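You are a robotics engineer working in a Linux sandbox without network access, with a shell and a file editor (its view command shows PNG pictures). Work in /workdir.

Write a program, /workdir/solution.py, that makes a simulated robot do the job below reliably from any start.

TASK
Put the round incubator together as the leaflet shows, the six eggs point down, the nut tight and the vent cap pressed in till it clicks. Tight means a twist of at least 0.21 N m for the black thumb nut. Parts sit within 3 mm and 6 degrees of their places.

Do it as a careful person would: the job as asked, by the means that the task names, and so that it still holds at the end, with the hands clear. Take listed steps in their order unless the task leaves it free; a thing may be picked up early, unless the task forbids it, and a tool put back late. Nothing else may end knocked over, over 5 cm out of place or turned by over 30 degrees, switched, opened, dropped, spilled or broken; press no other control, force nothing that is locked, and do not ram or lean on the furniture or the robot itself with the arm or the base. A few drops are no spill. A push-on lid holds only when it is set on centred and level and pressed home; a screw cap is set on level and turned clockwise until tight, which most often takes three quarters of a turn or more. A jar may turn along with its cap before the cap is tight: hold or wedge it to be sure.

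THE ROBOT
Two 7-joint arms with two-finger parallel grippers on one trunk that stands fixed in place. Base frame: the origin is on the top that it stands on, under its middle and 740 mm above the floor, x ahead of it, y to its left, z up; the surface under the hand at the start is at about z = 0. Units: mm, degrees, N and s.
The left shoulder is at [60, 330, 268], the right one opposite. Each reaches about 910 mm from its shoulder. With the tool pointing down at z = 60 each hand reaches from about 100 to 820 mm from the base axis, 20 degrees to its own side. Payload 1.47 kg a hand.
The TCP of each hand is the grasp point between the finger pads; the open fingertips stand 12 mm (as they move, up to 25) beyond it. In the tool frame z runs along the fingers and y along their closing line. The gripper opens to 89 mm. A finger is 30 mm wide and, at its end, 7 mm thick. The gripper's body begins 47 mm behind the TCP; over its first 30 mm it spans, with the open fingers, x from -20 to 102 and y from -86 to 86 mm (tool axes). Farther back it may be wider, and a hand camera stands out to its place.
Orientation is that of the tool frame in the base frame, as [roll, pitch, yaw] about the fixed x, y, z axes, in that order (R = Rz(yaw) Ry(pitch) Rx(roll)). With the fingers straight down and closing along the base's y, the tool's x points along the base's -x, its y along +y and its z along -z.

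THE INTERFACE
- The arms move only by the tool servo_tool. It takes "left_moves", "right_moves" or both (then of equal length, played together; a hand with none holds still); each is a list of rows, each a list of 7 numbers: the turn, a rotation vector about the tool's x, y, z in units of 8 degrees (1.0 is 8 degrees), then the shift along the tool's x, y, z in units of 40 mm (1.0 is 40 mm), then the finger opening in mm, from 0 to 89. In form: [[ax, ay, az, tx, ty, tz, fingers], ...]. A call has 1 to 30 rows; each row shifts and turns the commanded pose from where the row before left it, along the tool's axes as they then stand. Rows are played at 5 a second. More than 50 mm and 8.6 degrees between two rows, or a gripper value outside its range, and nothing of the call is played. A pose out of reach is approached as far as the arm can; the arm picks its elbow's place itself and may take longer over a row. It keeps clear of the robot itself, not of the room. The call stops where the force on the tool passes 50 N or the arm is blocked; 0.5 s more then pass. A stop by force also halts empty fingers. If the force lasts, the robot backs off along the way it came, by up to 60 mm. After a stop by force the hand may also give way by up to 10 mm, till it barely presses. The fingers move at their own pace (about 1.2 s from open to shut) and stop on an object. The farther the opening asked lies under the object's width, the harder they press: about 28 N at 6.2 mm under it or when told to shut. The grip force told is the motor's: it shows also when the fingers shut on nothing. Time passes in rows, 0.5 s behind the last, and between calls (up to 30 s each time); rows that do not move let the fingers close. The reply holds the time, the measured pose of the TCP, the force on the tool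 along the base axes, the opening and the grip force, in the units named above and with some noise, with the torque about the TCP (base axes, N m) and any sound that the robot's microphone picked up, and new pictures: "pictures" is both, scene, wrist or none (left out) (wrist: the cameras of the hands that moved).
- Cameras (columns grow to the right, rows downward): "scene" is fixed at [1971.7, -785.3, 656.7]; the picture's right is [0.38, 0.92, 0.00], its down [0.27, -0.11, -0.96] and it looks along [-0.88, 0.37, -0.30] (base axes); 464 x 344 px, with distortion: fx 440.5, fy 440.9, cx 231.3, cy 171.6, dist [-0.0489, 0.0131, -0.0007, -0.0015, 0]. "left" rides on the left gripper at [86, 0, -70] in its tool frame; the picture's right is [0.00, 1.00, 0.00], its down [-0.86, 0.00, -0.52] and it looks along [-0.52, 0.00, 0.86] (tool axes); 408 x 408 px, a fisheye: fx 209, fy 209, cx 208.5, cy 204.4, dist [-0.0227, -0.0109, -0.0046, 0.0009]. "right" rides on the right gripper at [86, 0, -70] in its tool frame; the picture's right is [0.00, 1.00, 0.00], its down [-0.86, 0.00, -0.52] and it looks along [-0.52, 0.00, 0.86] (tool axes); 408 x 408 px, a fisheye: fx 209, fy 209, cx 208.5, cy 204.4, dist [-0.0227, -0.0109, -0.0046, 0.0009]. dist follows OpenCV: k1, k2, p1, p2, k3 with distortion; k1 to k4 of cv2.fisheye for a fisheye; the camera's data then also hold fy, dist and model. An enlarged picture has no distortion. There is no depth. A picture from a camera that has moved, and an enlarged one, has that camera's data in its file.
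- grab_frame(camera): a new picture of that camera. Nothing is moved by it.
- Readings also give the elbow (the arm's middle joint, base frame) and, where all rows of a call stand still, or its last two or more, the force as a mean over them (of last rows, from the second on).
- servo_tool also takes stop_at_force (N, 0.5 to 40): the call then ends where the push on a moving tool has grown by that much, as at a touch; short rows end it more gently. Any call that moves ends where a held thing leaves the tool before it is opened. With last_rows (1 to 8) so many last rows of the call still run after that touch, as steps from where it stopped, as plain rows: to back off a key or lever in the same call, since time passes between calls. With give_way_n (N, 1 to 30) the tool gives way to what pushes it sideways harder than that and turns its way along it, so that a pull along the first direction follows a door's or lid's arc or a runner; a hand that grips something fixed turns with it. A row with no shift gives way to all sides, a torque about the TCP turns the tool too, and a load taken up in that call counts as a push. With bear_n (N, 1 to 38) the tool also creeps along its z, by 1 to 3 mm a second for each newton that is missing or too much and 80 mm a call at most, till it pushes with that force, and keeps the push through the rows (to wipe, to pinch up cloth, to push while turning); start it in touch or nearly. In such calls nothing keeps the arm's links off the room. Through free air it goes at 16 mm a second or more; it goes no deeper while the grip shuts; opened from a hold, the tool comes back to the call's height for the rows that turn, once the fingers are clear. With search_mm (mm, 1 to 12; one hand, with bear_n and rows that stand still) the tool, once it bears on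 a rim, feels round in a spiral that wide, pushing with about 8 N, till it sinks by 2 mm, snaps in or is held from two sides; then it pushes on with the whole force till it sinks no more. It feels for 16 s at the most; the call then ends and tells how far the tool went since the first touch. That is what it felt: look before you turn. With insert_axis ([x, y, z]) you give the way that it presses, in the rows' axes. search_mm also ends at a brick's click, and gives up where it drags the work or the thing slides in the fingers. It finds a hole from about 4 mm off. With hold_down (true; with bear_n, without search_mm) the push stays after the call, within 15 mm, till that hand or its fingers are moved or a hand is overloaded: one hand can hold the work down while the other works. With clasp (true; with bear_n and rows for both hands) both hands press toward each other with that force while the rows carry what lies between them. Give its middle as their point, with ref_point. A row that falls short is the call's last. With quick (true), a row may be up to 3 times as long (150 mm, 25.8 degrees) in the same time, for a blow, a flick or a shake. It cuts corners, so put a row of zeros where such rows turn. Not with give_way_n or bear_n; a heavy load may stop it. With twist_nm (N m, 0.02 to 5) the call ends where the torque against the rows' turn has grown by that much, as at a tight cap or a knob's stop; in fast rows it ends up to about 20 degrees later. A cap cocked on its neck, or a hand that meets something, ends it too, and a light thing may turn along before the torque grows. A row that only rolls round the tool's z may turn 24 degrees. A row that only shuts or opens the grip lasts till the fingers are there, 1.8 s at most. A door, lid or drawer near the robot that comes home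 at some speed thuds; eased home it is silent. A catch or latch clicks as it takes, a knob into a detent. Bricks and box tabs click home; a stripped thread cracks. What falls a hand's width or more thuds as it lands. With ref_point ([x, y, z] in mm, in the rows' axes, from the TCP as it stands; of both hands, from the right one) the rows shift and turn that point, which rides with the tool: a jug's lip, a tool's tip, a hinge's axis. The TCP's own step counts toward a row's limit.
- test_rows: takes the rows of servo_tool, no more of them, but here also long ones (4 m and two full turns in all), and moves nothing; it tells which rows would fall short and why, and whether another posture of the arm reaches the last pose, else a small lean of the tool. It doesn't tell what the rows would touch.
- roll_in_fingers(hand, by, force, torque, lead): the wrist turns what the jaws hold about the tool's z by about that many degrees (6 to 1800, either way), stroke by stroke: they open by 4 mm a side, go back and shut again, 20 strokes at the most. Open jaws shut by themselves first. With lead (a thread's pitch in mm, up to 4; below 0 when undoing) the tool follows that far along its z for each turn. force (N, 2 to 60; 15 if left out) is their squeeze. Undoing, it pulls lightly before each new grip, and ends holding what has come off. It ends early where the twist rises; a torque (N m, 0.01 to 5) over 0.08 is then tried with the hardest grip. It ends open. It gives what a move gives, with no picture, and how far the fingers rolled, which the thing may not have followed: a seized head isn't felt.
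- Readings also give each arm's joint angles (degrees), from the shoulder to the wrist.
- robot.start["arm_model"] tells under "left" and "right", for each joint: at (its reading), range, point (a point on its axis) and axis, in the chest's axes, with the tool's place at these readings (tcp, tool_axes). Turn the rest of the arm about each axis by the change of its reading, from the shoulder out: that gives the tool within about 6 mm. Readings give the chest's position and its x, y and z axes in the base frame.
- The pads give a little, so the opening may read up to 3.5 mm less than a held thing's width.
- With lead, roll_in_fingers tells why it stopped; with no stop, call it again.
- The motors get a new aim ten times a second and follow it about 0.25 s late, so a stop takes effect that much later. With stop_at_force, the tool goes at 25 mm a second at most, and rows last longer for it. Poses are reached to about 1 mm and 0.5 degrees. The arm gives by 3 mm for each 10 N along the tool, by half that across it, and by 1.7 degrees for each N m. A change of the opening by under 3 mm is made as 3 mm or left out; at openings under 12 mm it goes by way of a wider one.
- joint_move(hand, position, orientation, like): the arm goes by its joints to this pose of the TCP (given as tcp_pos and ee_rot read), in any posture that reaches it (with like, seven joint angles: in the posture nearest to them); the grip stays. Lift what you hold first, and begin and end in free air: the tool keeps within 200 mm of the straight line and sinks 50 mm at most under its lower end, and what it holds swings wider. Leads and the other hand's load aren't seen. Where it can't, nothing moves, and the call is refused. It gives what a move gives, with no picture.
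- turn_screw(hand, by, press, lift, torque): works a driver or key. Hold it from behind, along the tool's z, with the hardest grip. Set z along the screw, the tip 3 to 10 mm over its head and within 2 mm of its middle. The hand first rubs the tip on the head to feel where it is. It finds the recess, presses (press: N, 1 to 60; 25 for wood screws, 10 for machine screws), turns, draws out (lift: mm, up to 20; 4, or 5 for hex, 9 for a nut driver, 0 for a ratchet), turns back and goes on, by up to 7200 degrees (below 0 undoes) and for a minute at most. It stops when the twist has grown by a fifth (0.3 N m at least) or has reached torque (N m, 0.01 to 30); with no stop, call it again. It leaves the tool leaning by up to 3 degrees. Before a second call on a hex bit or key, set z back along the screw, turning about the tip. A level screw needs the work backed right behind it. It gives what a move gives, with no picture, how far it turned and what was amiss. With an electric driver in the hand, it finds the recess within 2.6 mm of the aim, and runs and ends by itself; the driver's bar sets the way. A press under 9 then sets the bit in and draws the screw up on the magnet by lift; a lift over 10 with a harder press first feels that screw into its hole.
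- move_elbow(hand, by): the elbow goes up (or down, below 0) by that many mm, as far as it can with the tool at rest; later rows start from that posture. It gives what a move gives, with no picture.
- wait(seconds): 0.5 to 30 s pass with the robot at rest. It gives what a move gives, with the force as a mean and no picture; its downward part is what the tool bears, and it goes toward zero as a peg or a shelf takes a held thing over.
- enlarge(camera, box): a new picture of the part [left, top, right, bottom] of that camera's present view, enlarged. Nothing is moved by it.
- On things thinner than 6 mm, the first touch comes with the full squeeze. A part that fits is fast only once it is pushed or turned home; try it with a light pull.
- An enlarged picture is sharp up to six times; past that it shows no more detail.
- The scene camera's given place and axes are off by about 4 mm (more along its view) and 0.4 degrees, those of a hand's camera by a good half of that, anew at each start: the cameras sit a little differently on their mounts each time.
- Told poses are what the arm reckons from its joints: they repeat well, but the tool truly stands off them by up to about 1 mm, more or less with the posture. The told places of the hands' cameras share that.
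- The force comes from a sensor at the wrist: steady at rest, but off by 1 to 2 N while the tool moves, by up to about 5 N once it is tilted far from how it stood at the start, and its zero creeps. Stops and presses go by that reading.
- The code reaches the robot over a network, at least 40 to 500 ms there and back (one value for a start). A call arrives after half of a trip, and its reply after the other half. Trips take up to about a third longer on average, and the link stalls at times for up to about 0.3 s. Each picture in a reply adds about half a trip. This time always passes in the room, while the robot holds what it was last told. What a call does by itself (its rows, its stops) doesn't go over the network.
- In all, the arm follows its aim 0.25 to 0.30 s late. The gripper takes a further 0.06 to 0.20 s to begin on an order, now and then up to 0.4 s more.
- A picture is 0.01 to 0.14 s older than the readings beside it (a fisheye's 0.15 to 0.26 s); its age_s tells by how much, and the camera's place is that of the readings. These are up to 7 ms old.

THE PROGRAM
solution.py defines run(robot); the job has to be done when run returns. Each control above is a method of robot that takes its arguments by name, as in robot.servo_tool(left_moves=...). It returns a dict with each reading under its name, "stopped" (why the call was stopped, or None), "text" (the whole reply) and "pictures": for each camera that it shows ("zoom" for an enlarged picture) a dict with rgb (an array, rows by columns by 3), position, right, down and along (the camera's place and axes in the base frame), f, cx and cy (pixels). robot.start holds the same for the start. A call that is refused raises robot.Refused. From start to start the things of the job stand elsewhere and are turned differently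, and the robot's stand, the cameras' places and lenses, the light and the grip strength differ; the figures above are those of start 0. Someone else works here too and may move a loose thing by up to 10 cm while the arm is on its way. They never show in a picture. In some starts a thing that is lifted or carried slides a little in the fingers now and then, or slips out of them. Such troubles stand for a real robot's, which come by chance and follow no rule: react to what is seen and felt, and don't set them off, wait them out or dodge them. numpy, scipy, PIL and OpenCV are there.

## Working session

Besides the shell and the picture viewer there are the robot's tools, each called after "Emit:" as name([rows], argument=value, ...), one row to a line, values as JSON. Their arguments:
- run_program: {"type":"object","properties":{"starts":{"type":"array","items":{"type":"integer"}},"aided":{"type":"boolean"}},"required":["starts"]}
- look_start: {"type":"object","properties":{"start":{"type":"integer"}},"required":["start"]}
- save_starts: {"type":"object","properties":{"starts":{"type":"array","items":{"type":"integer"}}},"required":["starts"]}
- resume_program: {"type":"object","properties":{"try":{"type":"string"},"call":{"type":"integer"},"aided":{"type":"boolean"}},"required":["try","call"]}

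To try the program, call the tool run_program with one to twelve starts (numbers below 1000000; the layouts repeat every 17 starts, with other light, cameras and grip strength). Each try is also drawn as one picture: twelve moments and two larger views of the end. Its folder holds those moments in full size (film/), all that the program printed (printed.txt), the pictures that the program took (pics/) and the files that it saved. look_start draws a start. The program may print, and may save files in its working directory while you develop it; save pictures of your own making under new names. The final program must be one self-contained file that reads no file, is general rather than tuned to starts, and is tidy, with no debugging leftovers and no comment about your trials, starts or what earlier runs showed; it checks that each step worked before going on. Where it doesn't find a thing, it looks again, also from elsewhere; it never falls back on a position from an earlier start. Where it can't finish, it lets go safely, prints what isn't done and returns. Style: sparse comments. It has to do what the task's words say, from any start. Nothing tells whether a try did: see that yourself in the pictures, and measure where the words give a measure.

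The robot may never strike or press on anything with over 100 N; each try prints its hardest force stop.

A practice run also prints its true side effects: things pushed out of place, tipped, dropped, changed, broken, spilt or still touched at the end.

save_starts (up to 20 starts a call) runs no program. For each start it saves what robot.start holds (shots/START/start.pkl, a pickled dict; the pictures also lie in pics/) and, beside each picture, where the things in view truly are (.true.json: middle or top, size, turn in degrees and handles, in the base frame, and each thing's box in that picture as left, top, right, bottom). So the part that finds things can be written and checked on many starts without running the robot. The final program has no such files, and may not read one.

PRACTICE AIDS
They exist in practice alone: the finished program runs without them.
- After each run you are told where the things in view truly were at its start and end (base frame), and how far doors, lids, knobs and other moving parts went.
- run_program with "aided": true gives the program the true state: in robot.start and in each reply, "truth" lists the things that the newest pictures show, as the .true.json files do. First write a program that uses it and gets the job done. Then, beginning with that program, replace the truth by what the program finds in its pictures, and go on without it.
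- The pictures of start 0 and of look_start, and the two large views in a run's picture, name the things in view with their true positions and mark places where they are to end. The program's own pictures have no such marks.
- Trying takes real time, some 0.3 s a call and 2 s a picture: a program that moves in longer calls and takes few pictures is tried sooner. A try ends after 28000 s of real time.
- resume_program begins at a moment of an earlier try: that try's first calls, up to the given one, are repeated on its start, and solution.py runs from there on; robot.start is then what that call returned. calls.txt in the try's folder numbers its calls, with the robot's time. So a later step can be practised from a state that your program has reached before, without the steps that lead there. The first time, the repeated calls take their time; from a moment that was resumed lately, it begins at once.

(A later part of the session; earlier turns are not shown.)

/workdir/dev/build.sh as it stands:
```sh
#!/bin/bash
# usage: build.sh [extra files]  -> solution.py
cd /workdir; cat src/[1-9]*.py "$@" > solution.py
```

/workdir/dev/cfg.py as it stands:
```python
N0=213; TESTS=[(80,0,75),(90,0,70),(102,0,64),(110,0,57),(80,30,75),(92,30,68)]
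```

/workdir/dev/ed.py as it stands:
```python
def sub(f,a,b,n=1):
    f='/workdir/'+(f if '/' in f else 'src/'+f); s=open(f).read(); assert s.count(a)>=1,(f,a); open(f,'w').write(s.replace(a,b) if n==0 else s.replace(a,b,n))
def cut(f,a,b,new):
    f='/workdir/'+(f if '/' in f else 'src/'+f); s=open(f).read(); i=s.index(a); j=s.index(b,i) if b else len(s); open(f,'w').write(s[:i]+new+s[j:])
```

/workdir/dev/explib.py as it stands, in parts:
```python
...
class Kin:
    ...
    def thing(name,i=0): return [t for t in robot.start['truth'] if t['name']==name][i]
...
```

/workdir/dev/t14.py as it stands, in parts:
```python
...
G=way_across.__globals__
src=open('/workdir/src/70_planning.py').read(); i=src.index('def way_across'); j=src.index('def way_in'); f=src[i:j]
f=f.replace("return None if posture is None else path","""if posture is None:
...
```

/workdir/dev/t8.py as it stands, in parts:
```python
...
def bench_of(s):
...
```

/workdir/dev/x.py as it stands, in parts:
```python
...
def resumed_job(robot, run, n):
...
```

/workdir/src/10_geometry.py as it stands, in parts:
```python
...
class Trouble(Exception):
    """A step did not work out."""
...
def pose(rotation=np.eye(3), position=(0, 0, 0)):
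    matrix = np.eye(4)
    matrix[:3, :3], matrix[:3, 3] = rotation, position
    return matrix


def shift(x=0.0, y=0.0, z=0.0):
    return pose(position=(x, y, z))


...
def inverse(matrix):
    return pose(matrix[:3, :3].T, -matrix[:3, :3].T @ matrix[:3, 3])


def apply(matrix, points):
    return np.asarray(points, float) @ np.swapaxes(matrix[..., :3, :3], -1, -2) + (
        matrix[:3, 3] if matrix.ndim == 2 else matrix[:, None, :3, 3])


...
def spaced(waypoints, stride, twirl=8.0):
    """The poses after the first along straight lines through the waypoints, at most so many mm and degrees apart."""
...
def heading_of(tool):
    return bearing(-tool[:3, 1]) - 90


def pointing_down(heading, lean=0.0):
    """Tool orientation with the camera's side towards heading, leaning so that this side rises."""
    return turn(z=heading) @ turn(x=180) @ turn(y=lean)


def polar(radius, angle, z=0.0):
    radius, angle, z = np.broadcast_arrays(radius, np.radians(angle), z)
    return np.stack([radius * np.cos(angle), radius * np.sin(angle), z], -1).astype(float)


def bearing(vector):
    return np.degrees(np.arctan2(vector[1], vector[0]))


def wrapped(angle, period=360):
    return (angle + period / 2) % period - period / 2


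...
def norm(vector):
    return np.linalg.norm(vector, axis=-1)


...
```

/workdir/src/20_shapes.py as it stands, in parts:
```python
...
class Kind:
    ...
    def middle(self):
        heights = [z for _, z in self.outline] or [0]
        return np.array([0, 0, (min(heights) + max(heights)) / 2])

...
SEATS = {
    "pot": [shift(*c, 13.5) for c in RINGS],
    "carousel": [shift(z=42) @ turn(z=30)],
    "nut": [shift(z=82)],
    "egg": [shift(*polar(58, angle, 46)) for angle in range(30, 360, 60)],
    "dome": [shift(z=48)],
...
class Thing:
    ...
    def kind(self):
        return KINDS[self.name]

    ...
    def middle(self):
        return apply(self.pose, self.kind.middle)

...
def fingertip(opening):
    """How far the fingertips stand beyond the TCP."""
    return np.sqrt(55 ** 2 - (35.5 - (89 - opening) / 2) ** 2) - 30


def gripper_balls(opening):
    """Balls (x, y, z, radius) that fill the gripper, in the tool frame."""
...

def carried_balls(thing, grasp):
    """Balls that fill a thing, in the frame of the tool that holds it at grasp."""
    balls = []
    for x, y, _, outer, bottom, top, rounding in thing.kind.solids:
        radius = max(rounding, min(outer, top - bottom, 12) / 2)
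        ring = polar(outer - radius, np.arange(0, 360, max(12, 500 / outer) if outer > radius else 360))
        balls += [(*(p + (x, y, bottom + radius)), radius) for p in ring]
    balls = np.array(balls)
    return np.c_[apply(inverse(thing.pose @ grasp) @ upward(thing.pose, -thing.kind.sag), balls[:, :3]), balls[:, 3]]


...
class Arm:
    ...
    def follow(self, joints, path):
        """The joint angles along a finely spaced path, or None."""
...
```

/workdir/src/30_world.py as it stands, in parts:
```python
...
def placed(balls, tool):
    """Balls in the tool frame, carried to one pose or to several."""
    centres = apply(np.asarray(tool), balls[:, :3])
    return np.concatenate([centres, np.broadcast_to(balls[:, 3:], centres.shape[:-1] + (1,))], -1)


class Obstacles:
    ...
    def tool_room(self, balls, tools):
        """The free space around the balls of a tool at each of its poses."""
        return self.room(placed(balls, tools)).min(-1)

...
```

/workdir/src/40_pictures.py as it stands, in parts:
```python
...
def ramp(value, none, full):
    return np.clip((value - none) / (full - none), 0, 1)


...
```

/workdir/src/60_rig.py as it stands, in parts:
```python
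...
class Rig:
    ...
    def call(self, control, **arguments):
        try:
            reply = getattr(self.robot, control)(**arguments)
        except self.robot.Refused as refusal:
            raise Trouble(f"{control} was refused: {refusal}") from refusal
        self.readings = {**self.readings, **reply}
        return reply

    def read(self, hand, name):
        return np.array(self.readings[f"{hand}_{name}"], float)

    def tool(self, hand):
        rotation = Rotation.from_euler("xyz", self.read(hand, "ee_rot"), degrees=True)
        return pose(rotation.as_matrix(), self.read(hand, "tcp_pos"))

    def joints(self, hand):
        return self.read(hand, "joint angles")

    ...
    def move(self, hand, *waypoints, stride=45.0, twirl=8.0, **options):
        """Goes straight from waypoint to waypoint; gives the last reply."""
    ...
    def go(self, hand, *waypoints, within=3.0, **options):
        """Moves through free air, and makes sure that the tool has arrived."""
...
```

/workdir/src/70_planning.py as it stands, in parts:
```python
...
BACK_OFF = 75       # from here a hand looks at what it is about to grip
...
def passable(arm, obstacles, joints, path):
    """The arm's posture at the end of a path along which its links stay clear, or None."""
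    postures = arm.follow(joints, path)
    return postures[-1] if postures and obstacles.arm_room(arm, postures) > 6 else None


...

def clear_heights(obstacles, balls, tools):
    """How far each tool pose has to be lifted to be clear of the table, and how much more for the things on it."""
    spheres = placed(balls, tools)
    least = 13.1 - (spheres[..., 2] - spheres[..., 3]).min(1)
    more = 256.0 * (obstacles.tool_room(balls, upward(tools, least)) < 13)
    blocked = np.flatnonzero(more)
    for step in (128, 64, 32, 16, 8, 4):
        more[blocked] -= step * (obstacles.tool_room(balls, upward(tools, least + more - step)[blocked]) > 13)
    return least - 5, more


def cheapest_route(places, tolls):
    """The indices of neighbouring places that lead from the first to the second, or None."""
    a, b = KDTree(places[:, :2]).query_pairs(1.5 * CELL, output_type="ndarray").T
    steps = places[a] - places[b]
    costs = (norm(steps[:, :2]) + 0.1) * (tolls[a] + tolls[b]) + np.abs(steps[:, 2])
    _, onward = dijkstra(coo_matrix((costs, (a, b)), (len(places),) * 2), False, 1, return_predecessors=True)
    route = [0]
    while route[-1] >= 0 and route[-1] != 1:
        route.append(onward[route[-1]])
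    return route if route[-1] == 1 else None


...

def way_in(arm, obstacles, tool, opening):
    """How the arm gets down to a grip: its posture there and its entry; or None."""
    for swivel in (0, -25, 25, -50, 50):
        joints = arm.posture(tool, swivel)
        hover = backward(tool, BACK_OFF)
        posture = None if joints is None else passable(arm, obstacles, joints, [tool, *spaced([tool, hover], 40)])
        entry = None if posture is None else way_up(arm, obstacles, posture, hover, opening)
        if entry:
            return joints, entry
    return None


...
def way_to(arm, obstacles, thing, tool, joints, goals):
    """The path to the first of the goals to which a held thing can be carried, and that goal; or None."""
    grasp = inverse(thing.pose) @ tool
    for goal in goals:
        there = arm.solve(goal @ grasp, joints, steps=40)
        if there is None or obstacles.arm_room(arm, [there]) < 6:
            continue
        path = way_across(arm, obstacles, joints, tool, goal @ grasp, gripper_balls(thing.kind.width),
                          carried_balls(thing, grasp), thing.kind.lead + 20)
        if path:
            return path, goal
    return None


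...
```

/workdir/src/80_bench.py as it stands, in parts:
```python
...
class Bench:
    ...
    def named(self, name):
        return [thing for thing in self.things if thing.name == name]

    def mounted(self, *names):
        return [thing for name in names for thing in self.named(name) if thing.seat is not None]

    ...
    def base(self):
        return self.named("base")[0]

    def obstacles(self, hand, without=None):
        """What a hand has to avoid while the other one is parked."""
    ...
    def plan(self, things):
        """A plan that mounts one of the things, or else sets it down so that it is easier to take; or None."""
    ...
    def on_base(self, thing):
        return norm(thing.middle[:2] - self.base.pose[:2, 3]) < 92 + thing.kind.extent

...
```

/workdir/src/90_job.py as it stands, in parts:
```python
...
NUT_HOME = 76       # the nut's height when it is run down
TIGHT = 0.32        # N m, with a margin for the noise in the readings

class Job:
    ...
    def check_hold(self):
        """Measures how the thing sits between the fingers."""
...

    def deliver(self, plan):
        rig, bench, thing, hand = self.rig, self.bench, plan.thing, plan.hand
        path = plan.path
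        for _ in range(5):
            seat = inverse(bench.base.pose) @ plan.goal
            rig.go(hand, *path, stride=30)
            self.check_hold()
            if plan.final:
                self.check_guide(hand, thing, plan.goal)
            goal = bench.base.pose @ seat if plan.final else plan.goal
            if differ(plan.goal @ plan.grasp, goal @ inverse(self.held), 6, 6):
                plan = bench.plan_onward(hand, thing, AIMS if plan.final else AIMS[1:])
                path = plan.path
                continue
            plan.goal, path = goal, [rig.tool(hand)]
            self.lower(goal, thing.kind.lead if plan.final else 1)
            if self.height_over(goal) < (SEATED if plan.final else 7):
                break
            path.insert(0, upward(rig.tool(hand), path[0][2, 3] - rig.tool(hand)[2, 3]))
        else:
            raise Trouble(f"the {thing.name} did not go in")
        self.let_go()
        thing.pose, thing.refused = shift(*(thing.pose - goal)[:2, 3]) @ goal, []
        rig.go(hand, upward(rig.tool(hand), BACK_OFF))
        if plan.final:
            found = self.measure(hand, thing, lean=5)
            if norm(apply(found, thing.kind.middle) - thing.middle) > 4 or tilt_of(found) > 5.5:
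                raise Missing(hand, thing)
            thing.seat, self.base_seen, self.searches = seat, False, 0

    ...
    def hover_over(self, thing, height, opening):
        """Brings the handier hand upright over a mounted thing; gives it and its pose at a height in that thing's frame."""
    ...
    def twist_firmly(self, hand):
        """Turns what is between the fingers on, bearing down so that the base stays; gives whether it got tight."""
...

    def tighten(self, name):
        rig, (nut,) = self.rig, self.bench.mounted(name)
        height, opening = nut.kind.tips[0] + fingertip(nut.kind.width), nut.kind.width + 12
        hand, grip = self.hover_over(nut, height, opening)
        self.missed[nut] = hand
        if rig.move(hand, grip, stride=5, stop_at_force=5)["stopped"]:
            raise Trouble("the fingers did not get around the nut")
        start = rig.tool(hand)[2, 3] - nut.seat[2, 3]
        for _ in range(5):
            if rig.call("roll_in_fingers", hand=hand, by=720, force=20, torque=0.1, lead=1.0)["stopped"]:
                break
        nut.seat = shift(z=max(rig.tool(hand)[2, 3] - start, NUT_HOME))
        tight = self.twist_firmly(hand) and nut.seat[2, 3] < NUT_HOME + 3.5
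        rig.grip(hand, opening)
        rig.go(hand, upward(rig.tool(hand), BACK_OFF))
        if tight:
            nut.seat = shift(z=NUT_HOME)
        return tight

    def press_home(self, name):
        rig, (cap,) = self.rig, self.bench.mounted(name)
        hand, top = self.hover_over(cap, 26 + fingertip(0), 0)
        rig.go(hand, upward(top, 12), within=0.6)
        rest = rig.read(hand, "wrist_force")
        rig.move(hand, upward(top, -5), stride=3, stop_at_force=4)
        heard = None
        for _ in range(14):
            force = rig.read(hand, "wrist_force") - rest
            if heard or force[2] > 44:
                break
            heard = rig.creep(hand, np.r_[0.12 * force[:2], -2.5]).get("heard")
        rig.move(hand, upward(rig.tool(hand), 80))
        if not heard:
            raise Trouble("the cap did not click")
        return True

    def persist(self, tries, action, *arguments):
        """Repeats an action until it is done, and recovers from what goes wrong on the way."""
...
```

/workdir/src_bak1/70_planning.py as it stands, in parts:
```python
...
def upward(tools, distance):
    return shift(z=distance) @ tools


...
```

```bash
cd /workdir; python - <<'E'
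import sys; sys.path.insert(0,'dev')
from ed import *
sub('src/30_world.py' if 'def carried_balls' in open('src/30_world.py').read() else 'src/20_shapes.py','''def carried_balls(thing, grasp):
    """Balls that fill a thing, in the frame of the tool that holds it at grasp."""''','''def carried_balls(thing, grasp, sag):
    """Balls that fill a thing that hangs by sag under its place, in the frame of the tool that holds it at grasp."""''')
sub('src/30_world.py' if 'def carried_balls' in open('src/30_world.py').read() else 'src/20_shapes.py','upward(thing.pose, -thing.kind.sag)','upward(thing.pose, -sag)')
sub('src/70_planning.py','carried_balls(thing, grasp), thing','carried_balls(thing, grasp, thing.kind.sag), thing')
cut('src/70_planning.py','def clear_heights','def cheapest_route','''def clear_heights(obstacles, balls, tools, margin):
    """How far each tool pose has to be lifted to be clear of the table, and how much more for the things on it."""
    spheres = placed(balls, tools)
    least = margin + 0.1 - (spheres[..., 2] - spheres[..., 3]).min(1)
    more = 256.0 * (obstacles.tool_room(balls, upward(tools, least)) < margin)
    blocked = np.flatnonzero(more)
    for step in (128, 64, 32, 16, 8, 4, 2) if len(blocked) else ():
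        more[blocked] -= step * (obstacles.tool_room(balls, upward(tools, least + more - step)[blocked]) > margin)
    return least - 0.35 * margin, more


''')
sub('src/70_planning.py','clear_heights(obstacles, balls, tools)\n    heights','clear_heights(obstacles, balls, tools, 13)\n    heights')
sub('src/70_planning.py','''def way_in(arm''','''def skimming(obstacles, balls, waypoints):
    """A path over the waypoints that is no higher than it has to be between the first and the last."""
    tools = np.array([waypoints[0], *spaced([upward(tool, waypoints[0][2, 3] - tool[2, 3]) for tool in waypoints], 10)])
    heights = np.maximum(np.add(*clear_heights(obstacles, balls, tools, 7)), 0)
    heights[-1] = max(heights[-1], waypoints[-1][2, 3] - waypoints[0][2, 3])
    along = np.r_[0, np.cumsum(norm(np.diff(tools[:, :2, 3], axis=0)))]
    return upward(tools, (heights - 1.3 * np.abs(along - along[:, None])).max(1))


def way_over_rim(arm, obstacles, joints, base, egg, start, end):
    """The path into the base on which an egg is least likely to fall far, or None.

    It is best taken in between two cups: from the top of a cup it would tumble out over the rim.
    """
    held = inverse(start) @ egg.pose
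    balls = np.vstack([gripper_balls(egg.kind.width), carried_balls(egg, inverse(held), 0)])
    over = pose(end[:3, :3], -end[:3, :3] @ apply(held, egg.kind.middle))
    gates = [[shift(*place) @ over for place in apply(base, polar((135, 85), angle))] for angle in range(0, 360, 60)]
    ways = []
    for gate in [*gates, []]:
        path = skimming(obstacles, balls, [start, *gate, end])
        x, y, z = apply(inverse(base) @ path @ held, [egg.kind.middle])[:, 0].T
        fall = z - egg.kind.middle[2] - np.where(np.hypot(x, y) < (97 if gate else 83), 40, 0)
        ways.append((ramp(fall, 40, 55).sum() + len(path) / 15, list(path)))
    for _, path in sorted(ways, key=lambda way: way[0]):
        if passable(arm, obstacles, joints, path[::2]) is not None:
            return path
    return None


def way_in(arm''')
sub('src/90_job.py','''    def deliver(self, plan):''','''    def come_to_rim(self, path):
        """Carries an egg along the low part of its path into the base; gives the safest way on from there."""
        (hand, egg), rig = self.load, self.rig
        low = np.flatnonzero(apply(np.array(path) @ self.held, [egg.kind.middle])[:, 0, 2] < 70)
        if len(low):
            rig.go(hand, *path[:low[-1] + 1], stride=30)
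            self.check_hold()
            path = path[low[-1]:]
        return way_over_rim(rig.arms[hand], self.bench.obstacles(hand, egg), rig.joints(hand), self.bench.base.pose,
                            egg, rig.tool(hand), path[-1]) or path

    def deliver(self, plan):''')
sub('src/90_job.py','''            rig.go(hand, *path, stride=30)
            self.check_hold()
            if plan.final:''','''            if thing.name == "egg" and plan.final and not bench.on_base(thing):
                path = self.come_to_rim(path)
            rig.go(hand, *path, stride=30)
            self.check_hold()
            if plan.final:''')
cut('src/90_job.py','    def tighten','    def press_home','''    def tighten(self, name):
        rig, (nut,) = self.rig, self.bench.mounted(name)
        height, opening = NUT_HOME + 5 - nut.seat[2, 3] + fingertip(nut.kind.width), nut.kind.width + 12
        hand, grip = self.hover_over(nut, height, opening)
        self.missed[nut] = hand
        if rig.move(hand, grip, stride=5, stop_at_force=5)["stopped"]:
            raise Trouble("the fingers did not get around the nut")
        for _ in range(10):
            reply = rig.call("roll_in_fingers", hand=hand, by=360, force=20, torque=0.1, lead=NUT_LEAD)
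            nut.seat = shift(z=max(nut.seat[2, 3] - NUT_LEAD * reply.get("fingers rolled", 0) / 360, NUT_HOME + 2))
            rig.go(hand, shift(*grip[:3, 3]) @ pointing_down(heading_of(rig.tool(hand)) + 40), within=1.5)
            if reply["stopped"]:
                break
        tight = self.twist_firmly(hand) and nut.seat[2, 3] < NUT_HOME + 3
        rig.grip(hand, opening)
        rig.go(hand, upward(rig.tool(hand), BACK_OFF))
        if tight:
            nut.seat = shift(z=NUT_HOME)
        return tight

''')
sub('src/90_job.py','TIGHT = 0.32','NUT_LEAD = 1.0\nTIGHT = 0.32')
E
grep -n "fingers rolled" -r dev/*.py runs/*/log.txt | head -3; grep -n "carried_balls\|clear_heights" src/*.py
cat > dev/t27.py <<'E'
from t8 import *
for s in map(int,sys.argv[1:]):
    b=bench_of(s); line=f'{s}: '
    for k in ('pot','carousel','nut'):
        for t,seat in zip(b.named(k),SEATS[k]): t.seat=seat if k!='nut' else shift(z=76); t.pose=b.base.pose@t.seat
    n=0
    while (loose:=[t for t in b.named('egg') if t.seat is None]) and n<12:
        n+=1; p=b.plan(loose)
        if not p: line+='FAIL'; break
        t=p.thing; held=inverse(p.grasp); arm=b.rig.arms[p.hand]
        def expo(path):
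            P=np.array(spaced(path,1)); e=apply(inverse(b.base.pose)@P@held,[t.kind.middle])[:,0]; r=norm(e[:,:2]); z=e[:,2]-27.5
            a=np.abs(wrapped(bearing(e.T),60)); d=np.r_[0,norm(np.diff(e,axis=0))]
            out=((z>50)&(r>97)|(r>83)&(r<=97)&(a>12))
            return f"{(d*out).sum():.0f}/{z.max():.0f}"
        start=t.pose@p.grasp; line+=f" [{expo([start]+p.path)}"
        if p.final:
            low=np.flatnonzero(apply(np.array(p.path)@held,[t.kind.middle])[:,0,2]<70)
            pre=p.path[:low[-1]+1] if len(low) else []
            j=way_in(arm,b.obstacles(p.hand,t),start,60)[0]; j=arm.follow(j,spaced([start,start,*pre],20))[-1]
            here=([start]+pre)[-1]; t.pose=here@held; t0=time.time()
            w=way_over_rim(arm,b.obstacles(p.hand,t),j,b.base.pose,t,here,p.path[-1])
            balls=np.vstack([gripper_balls(41.5),carried_balls(t,p.grasp,0)])
            line+=f" > {expo([start]+pre+w)} n{len(w)} c{b.obstacles(p.hand,t).tool_room(balls,spaced(w,2)).min():.1f}" if w else ' NONE'
            t.seat=inverse(b.base.pose)@p.goal
        line+=']'; t.pose=p.goal
    print(line,flush=True)
E
dev/build.sh; cd dev; (timeout 560 python t27.py 0 1 2 3 4 5 6 7 8 > /tmp/o1 2>&1 &); timeout 560 python t27.py 9 10 11 12 13 14 15 16; sleep 15; cat /tmp/o1
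```

```text
src/20_shapes.py:130:def carried_balls(thing, grasp, sag):
src/70_planning.py:103:def clear_heights(obstacles, balls, tools, margin):
src/70_planning.py:129:    least, more = clear_heights(obstacles, balls, tools, 13)
src/70_planning.py:148:    heights = np.maximum(np.add(*clear_heights(obstacles, balls, tools, 7)), 0)
src/70_planning.py:160:    balls = np.vstack([gripper_balls(egg.kind.width), carried_balls(egg, inverse(held), 0)])
src/70_planning.py:205:                          carried_balls(thing, grasp, thing.kind.sag), thing.kind.lead + 20)
9:  [76/83 > 25/83 n19 c4.5] [74/83 > 26/83 n18 c4.5] [79/83 > 26/83 n16 c4.5] [80/83 > 25/79 n14 c4.5] [91/83 > 33/83 n15 c4.6] [94/83 > 26/83 n17 c4.5]
10:  [70/83 > 26/83 n16 c4.5] [74/83 > 26/81 n19 c4.5] [71/83 > 25/83 n13 c4.5] [76/83 > 26/83 n19 c4.5] [90/83 > 26/83 n27 c4.6] [57/83 > 26/83 n16 c4.5]
11:  [71/83 > 26/83 n19 c4.5] [98/83 > 32/81 n15 c4.5] [78/83 > 26/78 n16 c4.5] [86/83 > 27/83 n23 c4.6] [76/83 > 25/83 n14 c4.5] [66/83 > 26/83 n14 c4.6]
12:  [84/83 > 26/83 n27 c4.5] [76/83 > 26/83 n15 c4.5] [76/83 > 25/83 n13 c4.5] [80/83 > 36/83 n16 c4.5] [73/83 > 27/83 n20 c4.5] [0/32] [61/83 > 26/83 n15 c4.6]
13:  [74/83 > 25/83 n19 c4.5] [75/83 > 26/83 n21 c4.5] [75/83 > 26/83 n13 c4.5] [72/83 > 25/83 n18 c4.5] [78/83 > 26/78 n18 c4.6] [60/83 > 26/83 n16 c4.6]
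14:  [79/83 > 26/83 n21 c4.5] [79/83 > 26/78 n13 c4.5] [61/83 > 26/83 n16 c4.5] [91/83 > 26/83 n24 c4.5] [72/83 > 26/83 n15 c4.6] [70/111 > 26/107 n32 c4.2]
15:  [76/83 > 26/79 n13 c4.5] [77/83 > 26/83 n19 c4.5] [72/83 > 26/79 n15 c4.5] [76/83 > 25/83 n14 c4.5] [78/83 > 27/83 n16 c4.6] [81/83 > 26/83 n15 c4.5]
16:  [76/83 > 25/83 n18 c4.5] [93/83 > 26/83 n21 c4.5] [75/89 > 34/83 n19 c4.5] [62/109 > 26/99 n24 c4.6] [75/83 > 27/83 n14 c4.6] [94/109 > 27/101 n26 c4.6]
0:  [74/83 > 25/83 n17 c4.5] [86/83 > 26/83 n26 c4.5] [76/83 > 25/83 n22 c4.5] [72/83 > 25/83 n13 c4.5] [78/83 > 26/83 n16 c4.6] [79/83 > 26/83 n19 c4.5]
1:  [77/82 > 26/78 n17 c4.5] [89/83 > 25/83 n27 c4.5] [79/83 > 25/79 n13 c4.5] [61/83 > 26/83 n15 c4.5] [116/83 > 67/99 n20 c5.1]FAIL
2:  [76/83 > 26/83 n14 c4.5] [72/83 > 26/83 n20 c4.5] [77/83 > 25/83 n19 c4.5] [76/83 > 26/78 n12 c4.5] [80/83 > 27/83 n19 c4.5] [59/83 > 26/83 n16 c4.5]
3:  [80/83 > 26/83 n19 c4.5] [76/83 > 26/83 n20 c4.5] [75/83 > 25/83 n20 c4.5] [68/83 > 26/83 n14 c4.5] [60/83 > 26/83 n16 c4.5] [81/83 > 27/83 n18 c4.5]
4:  [77/83 > 26/83 n19 c4.5] [75/83 > 26/81 n16 c4.5] [85/83 > 25/83 n26 c4.5] [72/83 > 26/83 n15 c4.5] [62/83 > 26/83 n16 c4.5] [75/83 > 27/78 n16 c4.6]
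5:  [74/83 > 26/83 n15 c4.5] [84/83 > 26/83 n15 c4.5] [76/83 > 25/83 n20 c4.5] [71/83 > 25/83 n13 c4.5] [77/83 > 27/81 n17 c4.5] [75/83 > 26/83 n18 c4.6]
6:  [72/83 > 25/83 n22 c4.5] [75/83 > 25/83 n22 c4.5] [76/83 > 26/83 n21 c4.5] [81/83 > 26/81 n14 c4.5] [79/83 > 27/83 n20 c4.5] [75/83 > 26/83 n15 c4.2]
7:  [73/83 > 26/83 n15 c4.5] [77/83 > 26/83 n19 c4.5] [71/83 > 25/83 n13 c4.5] [72/83 > 27/83 n21 c4.5] [75/83 > 26/83 n20 c4.6] [58/83 > 26/83 n16 c4.5]
8:  [73/83 > 26/83 n19 c4.5] [79/83 > 26/79 n15 c4.5] [77/83 > 26/83 n16 c4.5] [81/83 > 34/83 n20 c4.5] [75/83 > 26/83 n15 c4.5] [126/89 > 25/83 n28 c4.5]
```

```bash
cd /workdir; cat > dev/e21.py <<'E'

def run(robot):
    job=resumed_job(robot,RUN,N0); rig=job.rig; b=job.bench
    b.mounted('nut')[0].seat=shift(z=76); b.follow(b.base)
    real=Job.come_to_rim; done=set()
    def dropping(self,path):
        hand,egg=self.load; path=real(self,path)
        if len(done)>len(b.mounted('egg')) or not TESTS: return path
        done.add(len(done)); test=TESTS.pop(0)
        if test is None: return path
        e=apply(inverse(b.base.pose)@np.array(path)@self.held,[egg.kind.middle])[:,0]
        P=spaced(path,2); e=apply(inverse(b.base.pose)@np.array(P)@self.held,[egg.kind.middle])[:,0]
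        i=int(np.argmax(norm(e[:,:2])<test[0])); j=min(i+test[1],len(P)-1)
        rig.go(hand,*P[4:j:5],P[j]); rig.grip(hand,58); rig.call('wait',seconds=1); rig.grip(hand,0)
        raise Trouble(f'dropped on purpose at {test} {e[j]}')
    Job.come_to_rim=dropping
    print(job.persist(50,job.mount,'egg'))
E
echo "RUN='049_start175'; N0=213; TESTS=[(92,0),(85,4),(85,10),None,(96,0),(85,7)]" > dev/cfg.py; dev/build.sh dev/x.py dev/cfg.py dev/e21.py dev/dbg.py
```

```text
(no output)
```

Emit:
resume_program(try="049_start175", call=213, aided=true)

```text
start 175: the program ran to its end; ended at 1758 s after 610 calls; force stops 0; side effects: ri hatch1 broken; picture: runs/053_start175/film.png
truly, at the start (base frame, mm): round incubator base middle [480.0, 53.0, 46.0], turned -180.0 degrees; water pot middle [357.0, 218.0, 13.0], turned -73.0 degrees; water pot middle [572.0, 261.0, 13.0], turned -156.0 degrees; water pot middle [746.0, 133.0, 13.0], turned 8.0 degrees; egg carousel middle [823.0, -28.0, 17.0], turned -67.0 degrees; hatching egg middle [459.0, -96.0, 27.0], turned 11.0 degrees; hatching egg middle [475.0, 277.0, 27.0], turned -92.0 degrees; hatching egg middle [224.0, 337.0, 27.0], turned 115.0 degrees; hatching egg middle [306.0, 129.0, 31.0], turned -179.0 degrees; hatching egg middle [131.0, 141.0, 27.0], turned 84.0 degrees; hatching egg middle [403.0, 292.0, 27.0], turned 27.0 degrees; clear dome middle [250.0, -96.0, 48.0], turned 172.0 degrees; black thumb nut middle [848.0, 124.0, 9.0], turned 61.0 degrees; vent cap middle [647.0, 156.0, 13.0], turned 19.0 degrees; leaflet middle [590.0, -253.0, 133.0], turned 180.0 degrees; hatching egg holder middle [240.0, 95.0, 13.0], turned -179.0 degrees
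truly, at the end (base frame, mm): round incubator base middle [480.0, 53.0, 46.0], turned 180.0 degrees; egg carousel middle [479.0, 45.0, 59.0], turned -60.0 degrees; hatching egg middle [558.0, 2.0, 75.0], turned 10.0 degrees; hatching egg middle [-1186.0, 6920.0, -60727.0], turned -66.0 degrees; hatching egg middle [422.0, 45.0, 73.0], turned 172.0 degrees; hatching egg middle [451.0, 94.0, 73.0], turned -179.0 degrees; hatching egg middle [538.0, 45.0, 73.0], turned 89.0 degrees; hatching egg middle [509.0, 95.0, 73.0], turned 42.0 degrees; clear dome middle [250.0, -96.0, 48.0], turned 172.0 degrees; black thumb nut middle [480.0, 45.0, 85.0], turned 38.0 degrees; vent cap middle [647.0, 156.0, 13.0], turned 19.0 degrees; hatching egg holder middle [239.0, 97.0, 13.0], turned -178.0 degrees; leaflet middle [590.0, -253.0, 133.0], turned 180.0 degrees
dropped on purpose at (92, 0) [-90.97  -0.22  88.43]
the right hand did not get through: stopped in row 13 (right hand): the held thing left the tool; the commanded pose is now the measured one
dropped on purpose at (85, 4) [ 43.6  -67.15  95.27]
the left hand did not get through: stopped in row 3 (left hand): the held thing left the tool; the commanded pose is now the measured one
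dropped on purpose at (85, 10) [-44.67  57.62  99.73]
the left hand did not get through: stopped in row 5 (left hand): the held thing left the tool; the commanded pose is now the measured one
dropped on purpose at (96, 0) [-47.5  -82.27  91.33]
False
```

```bash
cd /workdir; cut -c1-200 runs/053_start175/log.txt | grep -v "stock\|  measure" | head -130
```

```text
   0.0 #0 PLAN egg right [458.9 -95.4   0. ] tilt 0.0 yaw 0.0 lean 0 heading 45 -> [451.3  -4.6  46. ] tilt 0.0 yaw 0.5 final
 664.1 #5   examine 1 egg 0.91 [458.6 -96.7   0. ] tilt 0.0 yaw 0.0 moved [-0.36 -1.26  0.  ]
 672.3 #9   take True 41.7 16.2
 680.9 #13 !! mount dropped on purpose at (92, 0) [-90.97  -0.22  88.43]
 680.9 #13   ONWARD [640. -60.   0.] tilt 0.0 yaw -15.0 relay
 680.9 #14   hold [0.25 0.55 0.55] [ 1.25  0.79 15.67  0.   -2.06  0.  ] width 38.2
 686.0 #15     servo_tool {} stopped: stopped in row 13 (right hand): the held thing left the tool heard: None
 696.6 #21   examine 1 egg 0.83 [583.9 -87.2  18.2] tilt 83.9 yaw 72.5 moved [-31.44   7.44  18.17]
 696.6 #21   find_on_table egg True [583.9 -87.2  18.2] tilt 83.9 yaw 72.5
 696.6 #21   find_again egg [583.9 -87.2  18.2] tilt 83.9 yaw 72.5
 696.6 #21 PLAN egg left [302.4 128.    4. ] tilt 6.2 yaw -0.2 lean 6 heading -30 -> [450.4  95.9  46. ] tilt 0.0 yaw 0.5 final
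 707.2 #26   examine 1 egg 0.95 [305.9 129.5   3.8] tilt 0.7 yaw -0.2 moved [ 3.49  1.57 -0.24]
 715.0 #30   take True 41.7 17.0
 717.4 #32   hold [0.92] [ 0.15 -0.27 -0.02  0.    0.13  0.  ] width 41.7
 722.1 #34   hold [0.92] [-0.71  0.24  0.    0.    0.02  0.  ] width 41.7
 733.5 #41     servo_tool {'stop_at_force': 3} stopped: stopped in row 8 (left hand): touch heard: None
 733.5 #41   lower [-0.05 -0.25 -0.51] [-0.5  0.3  0.5]
 736.6 #44 PLAN egg left [475.3 278.1   0. ] tilt 0.0 yaw 0.0 lean 0 heading 0 -> [508.5  96.3  46. ] tilt 0.0 yaw 15.4 final
 740.6 #47   examine 1 egg 0.91 [474.6 277.6   0. ] tilt 0.0 yaw 0.0 moved [-0.68 -0.51  0.  ]
 748.8 #51   take True 41.7 16.7
 751.4 #53   hold [0.78] [-0.36 -0.11 -0.   -0.   -0.12  0.  ] width 41.7
 757.0 #54       truth hatching egg [547.0, 89.0, 95.0] tilt 2 yaw -77.0
 758.5 #55       truth hatching egg [552.0, 87.0, 78.0] tilt 6 yaw -73.0
 762.4 #57       truth hatching egg [551.0, 89.0, 79.0] tilt 4 yaw -72.0
 762.4 #57 !! mount dropped on purpose at (85, 4) [ 43.6  -67.15  95.27]
 762.4 #57   ONWARD [560. 240.   0.] tilt 0.0 yaw 0.0 relay
 762.4 #58   hold [0.   0.95 0.95] [ 4.24  0.52 20.42  0.    2.64  0.  ] width 33.5
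 765.2 #59     servo_tool {} stopped: stopped in row 3 (left hand): the held thing left the tool heard: crash
 765.2 #59       truth hatching egg [-1186.0, 6920.0, -60727.0] tilt 62 yaw -66.0
 792.6 #76   any_way egg 0.52 from [561.89  99.84  51.48] middle [560.37  99.33  39.11] [561.2 101.6  66.5] tilt 174.9 yaw -0.1
 792.6 #76   book egg False
 792.6 #76   find_on_base egg True [561.2 101.6  66.5] tilt 174.9 yaw -0.1
 792.6 #76   find_again egg [561.2 101.6  66.5] tilt 174.9 yaw -0.1
 792.6 #76 PLAN egg left [403.8 292.4   0. ] tilt 0.0 yaw 0.0 lean 0 heading 0 -> [508.5  96.3  46. ] tilt 0.0 yaw 15.4 final
 807.9 #81   examine 1 egg 0.9 [402.9 291.7   0. ] tilt 0.0 yaw 0.0 moved [-0.83 -0.71  0.  ]
 816.2 #85   take True 41.7 16.6
 819.7 #86       truth hatching egg [554.0, 170.0, 67.0] tilt 0 yaw 40.0
 819.7 #87   hold [0.92] [ 0.01  0.24 -0.   -0.   -0.08 -0.  ] width 41.7
 823.7 #88       truth hatching egg [509.0, 96.0, 111.0] tilt 0 yaw 42.0
 823.7 #89   hold [0.94] [-0.22  0.51  0.   -0.   -0.1  -0.  ] width 41.7
 828.8 #92       truth hatching egg [508.0, 96.0, 90.0] tilt 0 yaw 42.0
 835.5 #96     servo_tool {'stop_at_force': 3} stopped: stopped in row 8 (left hand): touch heard: None
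 835.5 #96       truth hatching egg [509.0, 95.0, 73.0] tilt 0 yaw 42.0
 835.5 #96   lower [ 0.04 -0.15  0.1 ] [-0.3  0.2  0.2]
 838.6 #99 PLAN egg left [130.8 141.    0. ] tilt 0.0 yaw 0.0 lean 12 heading -75 -> [451.4  -5.1  46. ] tilt 0.0 yaw 0.4 final
 849.0 #104   examine 1 egg 0.91 [131.2 141.5   0. ] tilt 0.0 yaw 0.0 moved [0.32 0.54 0.  ]
 857.3 #108       truth hatching egg [131.0, 143.0, 28.0] tilt 8 yaw 86.0
 857.3 #108   take True 41.0 16.3
 861.7 #109       truth hatching egg [339.0, 13.0, 60.0] tilt 8 yaw 87.0
 863.1 #110       truth hatching egg [339.0, 13.0, 63.0] tilt 8 yaw 87.0
 863.1 #111   hold [0.5  0.46 0.58] [-0.58 -0.25  0.12 -0.   -0.13 -0.  ] width 41.0
 868.0 #112       truth hatching egg [422.0, 1.0, 99.0] tilt 8 yaw 86.0
 869.5 #113       truth hatching egg [409.0, 2.0, 79.0] tilt 52 yaw 96.0
 873.4 #115       truth hatching egg [404.0, -2.0, 77.0] tilt 82 yaw 143.0
 873.4 #115 !! mount dropped on purpose at (85, 10) [-44.67  57.62  99.73]
 899.6 #132   any_way egg 0.82 from [404.03  -0.66  81.48] middle [403.87  -1.65  75.65] [389.7 -24.6  70.4] tilt 79.0 yaw -30.4
 899.6 #132   book egg False
 899.6 #132   find_on_base egg True [389.7 -24.6  70.4] tilt 79.0 yaw -30.4
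 899.6 #132   find_again egg [389.7 -24.6  70.4] tilt 79.0 yaw -30.4
 899.6 #132 PLAN egg left [224.3 338.    0. ] tilt 0.0 yaw 0.0 lean 24 heading 0 -> [422.   44.9  46. ] tilt 0.0 yaw 60.4 final
 915.6 #137   examine 1 egg 0.88 [223.9 337.1   0. ] tilt 0.0 yaw 0.0 moved [-0.46 -0.86  0.  ]
 924.1 #141   take True 41.7 16.0
 928.5 #142       truth hatching egg [359.0, 119.0, 67.0] tilt 0 yaw 148.0
 928.5 #143   hold [0.74 0.61 0.38] [-0.38  0.45  0.17  0.   -0.1   0.  ] width 41.7
 933.7 #144       truth hatching egg [421.0, 44.0, 115.0] tilt 1 yaw 173.0
 933.7 #145   hold [0.67 0.55 0.7 ] [-0.05  0.36  0.02 -0.   -0.19 -0.  ] width 41.7
 938.9 #148       truth hatching egg [421.0, 45.0, 89.0] tilt 0 yaw 173.0
 945.3 #152     servo_tool {'stop_at_force': 3} stopped: stopped in row 7 (left hand): touch heard: None
 945.3 #152       truth hatching egg [422.0, 45.0, 74.0] tilt 0 yaw 173.0
 945.3 #152   lower [-0.08  0.06  0.78] [-0.3  0.6  0.5]
 948.4 #155 PLAN egg right [389.7 -24.6  70.4] tilt 79.0 yaw -30.4 lean 18 heading 58 -> [380. 300.   0.] tilt 0.0 yaw -15.0 relay
 962.5 #161   examine 1 egg 0.94 [388.3 -25.9  72.4] tilt 82.3 yaw -30.0 moved [-1.44 -1.31  2.  ]
 979.2 #173   examine 4 egg 0.8 [388.5 -25.7  73. ] tilt 83.5 yaw -29.8 moved [0.21 0.18 0.55]
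 979.2 #173   take False 88.9 0.1
 979.2 #173 PLAN egg right [388.5 -25.7  73. ] tilt 83.5 yaw -29.8 lean 24 heading 59 -> [380. 300.   0.] tilt 0.0 yaw -15.0 relay
 986.1 #176   examine 5 egg 0.81 [388.6 -25.8  73.1] tilt 83.7 yaw -29.7 moved [ 0.07 -0.07  0.13]
 994.3 #180       truth hatching egg [404.0, -5.0, 76.0] tilt 82 yaw 140.0
 994.3 #180   take True 41.3 16.4
 999.6 #181       truth hatching egg [379.0, 301.0, 55.0] tilt 3 yaw 118.0
 999.6 #182   hold [0.83] [ 0.56 -0.32  0.95  0.    0.16 -0.  ] width 41.3
1003.8 #184       truth hatching egg [381.0, 300.0, 31.0] tilt 3 yaw 118.0
1009.6 #188     servo_tool {'stop_at_force': 3} stopped: stopped in row 4 (right hand): touch heard: None
1009.6 #188       truth hatching egg [381.0, 299.0, 28.0] tilt 3 yaw 118.0
1009.6 #188   lower [0.75 0.05 1.42] [0.  0.2 1. ]
1011.1 #189       truth hatching egg [379.0, 300.0, 27.0] tilt 0 yaw 118.0
1012.7 #190 PLAN egg left [380.8 300.1   0. ] tilt 0.0 yaw -15.0 lean 0 heading 0 -> [538.3  46.2  46. ] tilt 0.0 yaw -44.7 final
1024.3 #196   examine 1 egg 0.9 [379. 300.   0.] tilt 0.0 yaw -15.0 moved [-1.73 -0.02  0.  ]
1032.5 #200   take True 41.7 16.4
1037.7 #201       truth hatching egg [620.0, 75.0, 44.0] tilt 2 yaw 96.0
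1037.7 #202   hold [0.89] [-0.35 -0.12 -0.    0.    0.01 -0.  ] width 41.7
1043.9 #203       truth hatching egg [538.0, 46.0, 111.0] tilt 2 yaw 88.0
1043.9 #204   hold [0.84] [ 0.42  0.04 -0.    0.    0.09  0.  ] width 41.7
1048.7 #207       truth hatching egg [537.0, 45.0, 91.0] tilt 2 yaw 88.0
1055.4 #211     servo_tool {'stop_at_force': 3} stopped: stopped in row 8 (left hand): touch heard: None
1055.4 #211       truth hatching egg [538.0, 45.0, 74.0] tilt 2 yaw 89.0
1055.4 #211   lower [ 0.14 -0.17 -1.1 ] [-0.2  0.4  0.3]
1056.9 #212       truth hatching egg [538.0, 45.0, 73.0] tilt 0 yaw 89.0
1058.5 #214 PLAN egg right [583.9 -87.2  18.2] tilt 83.9 yaw 72.5 lean 0 heading -15 -> [632.9 -86.4  18.2] tilt 83.9 yaw 162.5 relay
1072.3 #220   examine 1 egg 0.82 [584.3 -88.1  17.3] tilt 81.9 yaw 71.0 moved [ 0.31 -0.97 -0.91]
1088.3 #232   examine 4 egg 0.68 [584.  -88.3  17.3] tilt 82.0 yaw 71.1 moved [-0.26 -0.17  0.01]
1088.3 #232   take False 88.9 0.0
1088.3 #232 PLAN egg right [584.  -88.3  17.3] tilt 82.0 yaw 71.1 lean 0 heading -16 -> [632.6 -86.2  17.3] tilt 82.0 yaw 161.1 relay
1103.4 #237   examine 5 egg 0.67 [583.9 -88.2  17.4] tilt 82.3 yaw 71.2 moved [-0.09  0.08  0.18]
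1114.5 #241   take True 40.6 16.6
1118.4 #242       truth hatching egg [640.0, -60.0, 53.0] tilt 84 yaw 144.0
1118.4 #243   hold [0.92] [-0.33 -0.68 -0.   -0.    0.1  -0.  ] width 40.6
1122.7 #245       truth hatching egg [640.0, -60.0, 24.0] tilt 84 yaw 146.0
1128.3 #249     servo_tool {'stop_at_force': 3} stopped: stopped in row 4 (right hand): touch heard: None
1128.3 #249       truth hatching egg [640.0, -60.0, 20.0] tilt 84 yaw 146.0
1128.3 #249   lower [-0.43  0.16  0.18] [-0.3  0.2  0.7]
1131.6 #251 PLAN egg left [632.2 -86.   17.3] tilt 82.0 yaw 161.1 lean 36 heading -106 -> [640. -60.   0.] tilt 0.0 yaw 90.0 relay
1143.7 #257   examine 1 egg 0.73 [633.6 -84.1  17.3] tilt 82.0 yaw 161.8 moved [1.36 1.96 0.03]
1163.7 #271   examine 4 egg 0.63 [633.2 -84.4  17.2] tilt 81.9 yaw 161.6 moved [-0.31 -0.31 -0.06]
1163.7 #271   take False 88.9 0.1
1163.7 #271 PLAN egg left [633.2 -84.4  17.2] tilt 81.9 yaw 161.6 lean 36 heading -105 -> [640. -60.   0.] tilt 0.0 yaw 90.0 relay
1177.5 #276   examine 5 egg 0.61 [633.5 -84.2  17.7] tilt 82.8 yaw 162.1 moved [0.22 0.22 0.43]
1188.4 #280   take True 40.6 16.0
1190.5 #281     servo_tool {} stopped: stopped in row 5 (left hand): the held thing left the tool heard: None
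1190.5 #281       truth hatching egg [607.0, -48.0, 21.0] tilt 83 yaw -7.0
1190.5 #281 !! mount the left hand did not get through: stopped in row 5 (left hand): the held thing left the tool; the commanded pose is now the measured one
1192.1 #282       truth hatching egg [602.0, -47.0, 21.0] tilt 84 yaw -7.0
1201.1 #287   examine 1 egg 0.72 [598.8 -75.   18.2] tilt 83.9 yaw -8.4 moved [ -2.88 -23.57  18.21]
1201.1 #287   find_on_table egg True [598.8 -75.   18.2] tilt 83.9 yaw -8.4
1201.1 #287   find_again egg [598.8 -75.   18.2] tilt 83.9 yaw -8.4
1201.1 #287 PLAN egg right [598.8 -75.   18.2] tilt 83.9 yaw -8.4 lean 0 heading 82 -> [661.4 -77.   18.2] tilt 83.9 yaw 51.6 relay
1212.7 #292   examine 1 egg 0.82 [597.6 -74.4  17.4] tilt 82.2 yaw -8.3 moved [-1.27  0.68 -0.83]
1239.4 #308   examine 4 egg 0.61 [597.5 -74.1  17.2] tilt 81.9 yaw -7.9 moved [-0.08  0.24 -0.13]
1239.4 #308   take False 88.9 0.0
1239.4 #308 PLAN egg right [597.5 -74.1  17.2] tilt 81.9 yaw -7.9 lean 0 heading 82 -> [661.4 -76.7  17.2] tilt 81.9 yaw 52.1 relay
1246.9 #311   examine 5 egg 0.65 [597.4 -74.1  17.1] tilt 81.5 yaw -8.0 moved [-0.05 -0.01 -0.19]
```

```bash
cd /workdir; cut -c1-220 runs/053_start175/log.txt | grep -v "stock\|  measure" | sed -n 131,200p
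```

```text
1258.0 #315   take True 41.7 15.9
1261.0 #317   hold [0.88] [ 1.11 -1.03 -0.    0.   -0.14  0.  ] width 41.7
1271.2 #323     servo_tool {'stop_at_force': 3} stopped: stopped in row 4 (right hand): touch heard: None
1271.2 #323   lower [-0.13 -0.54 -0.05] [-0.8 -0.1  1. ]
1272.7 #324       truth hatching egg [643.0, -58.0, 20.0] tilt 84 yaw 53.0
1274.2 #325 PLAN egg left [661.3 -77.3  17.2] tilt 81.9 yaw 52.1 lean 36 heading -38 -> [640. -60.   0.] tilt 0.0 yaw -60.0 relay
1286.4 #331   examine 1 egg 0.67 [664.4 -72.6  17.2] tilt 81.8 yaw 51.5 moved [ 3.06  4.71 -0.06]
1307.8 #345   examine 4 egg 0.52 [664.7 -73.3  17.1] tilt 81.6 yaw 50.9 moved [ 0.29 -0.73 -0.08]
1307.8 #345   take False 88.9 0.0
1307.8 #345 PLAN egg left [664.7 -73.3  17.1] tilt 81.6 yaw 50.9 lean 36 heading -39 -> [640. -60.   0.] tilt 0.0 yaw -60.0 relay
1320.8 #350   examine 5 egg 0.51 [664.5 -72.8  17. ] tilt 81.4 yaw 51.4 moved [-0.15  0.5  -0.09]
1331.7 #354   take True 40.6 15.7
1336.6 #355       truth hatching egg [642.0, -60.0, 59.0] tilt 3 yaw -46.0
1336.6 #356   hold [0.59 0.41 0.88] [-1.87 -0.5   2.99 -0.   -3.   -0.  ] width 40.6
1338.7 #357       truth hatching egg [638.0, -61.0, 58.0] tilt 5 yaw -46.0
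1340.8 #358       truth hatching egg [638.0, -62.0, 33.0] tilt 6 yaw -46.0
1346.7 #362     servo_tool {'stop_at_force': 3} stopped: stopped in row 5 (left hand): touch heard: None
1346.7 #362       truth hatching egg [638.0, -62.0, 28.0] tilt 7 yaw -46.0
1346.7 #362   lower [-0.25 -1.12 -0.29] [-0.5  0.3  0.1]
1348.3 #363       truth hatching egg [636.0, -63.0, 27.0] tilt 0 yaw -46.0
1349.8 #364 PLAN egg right [639.8 -61.1   0. ] tilt 0.0 yaw -60.0 lean 0 heading 30 -> [509.1  -4.6  46. ] tilt 0.0 yaw -14.7 final
1363.1 #371   examine 1 egg 0.89 [634.7 -63.1   0. ] tilt 0.0 yaw -60.0 moved [-5.1 -2.   0. ]
1363.1 #371   take False 59.7 0.0
1363.1 #371 PLAN egg right [634.7 -63.1   0. ] tilt 0.0 yaw -60.0 lean 0 heading 30 -> [509.1  -4.6  46. ] tilt 0.0 yaw -14.7 final
1366.3 #374   examine 1 egg 0.91 [635.1 -63.3   0. ] tilt 0.0 yaw -60.0 moved [ 0.49 -0.18  0.  ]
1374.4 #378   take True 40.6 15.9
1376.3 #379       truth hatching egg [584.0, -64.0, 57.0] tilt 0 yaw -32.0
1376.3 #380   hold [0.94] [ 0.02 -0.04 -0.   -0.   -0.27 -0.  ] width 40.6
1380.5 #381       truth hatching egg [563.0, -1.0, 91.0] tilt 0 yaw -1.0
1382.0 #382       truth hatching egg [552.0, 2.0, 74.0] tilt 18 yaw -3.0
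1385.8 #384       truth hatching egg [558.0, 2.0, 76.0] tilt 76 yaw 32.0
1385.8 #384 !! mount dropped on purpose at (96, 0) [-47.5  -82.27  91.33]
1388.3 #385       truth hatching egg [558.0, 2.0, 75.0] tilt 65 yaw 10.0
1413.9 #401   any_way egg 0.75 from [559.87  -0.53  75.48] middle [556.94   2.35  74.51] [534.    9.8  61.3] tilt 61.3 yaw 36.6
1413.9 #401   book egg False
1413.9 #401   find_on_base egg True [534.    9.8  61.3] tilt 61.3 yaw 36.6
1413.9 #401   find_again egg [534.    9.8  61.3] tilt 61.3 yaw 36.6
1413.9 #401 !! no plan [('egg', array([556.94,   2.35,  74.51])), ('egg', array([560.37,  99.33,  39.11]))]
1500.3 #454   any_way egg 0.82 from [561.87  -0.53  75.48] middle [558.46   3.59  74.26] [535.8  11.   60.6] tilt 60.1 yaw 34.7
1500.3 #454   book egg False
1500.3 #454   find_on_base egg True [535.8  11.   60.6] tilt 60.1 yaw 34.7
1500.3 #454 !! no plan [('egg', array([565.58, 112.19,  27.48])), ('egg', array([558.46,   3.59,  74.26]))]
1584.5 #506   any_way egg 0.8 from [561.87  -0.53  75.48] middle [558.55   3.41  73.76] [535.5  10.8  60.7] tilt 61.7 yaw 37.3
1584.5 #506   book egg False
1584.5 #506   find_on_base egg True [535.5  10.8  60.7] tilt 61.7 yaw 37.3
1584.5 #506 !! no plan [('egg', array([558.98, 110.61,  27.48])), ('egg', array([558.55,   3.41,  73.76]))]
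1669.8 #558   any_way egg 0.83 from [559.87  -0.53  81.48] middle [558.39   3.47  74.07] [535.7  10.8  60.4] tilt 60.3 yaw 34.9
1669.8 #558   book egg False
1669.8 #558   find_on_base egg True [535.7  10.8  60.4] tilt 60.3 yaw 34.9
1669.8 #558 !! no plan [('egg', array([566.16, 112.11,  27.48])), ('egg', array([558.39,   3.47,  74.07]))]
1756.2 #610   any_way egg 0.82 from [559.87  -0.53  81.48] middle [558.49   3.51  74.06] [535.7  11.   60.6] tilt 60.7 yaw 35.7
1756.2 #610   book egg False
1756.2 #610   find_on_base egg True [535.7  11.   60.6] tilt 60.7 yaw 35.7
1756.2 #610 END real 1379
```

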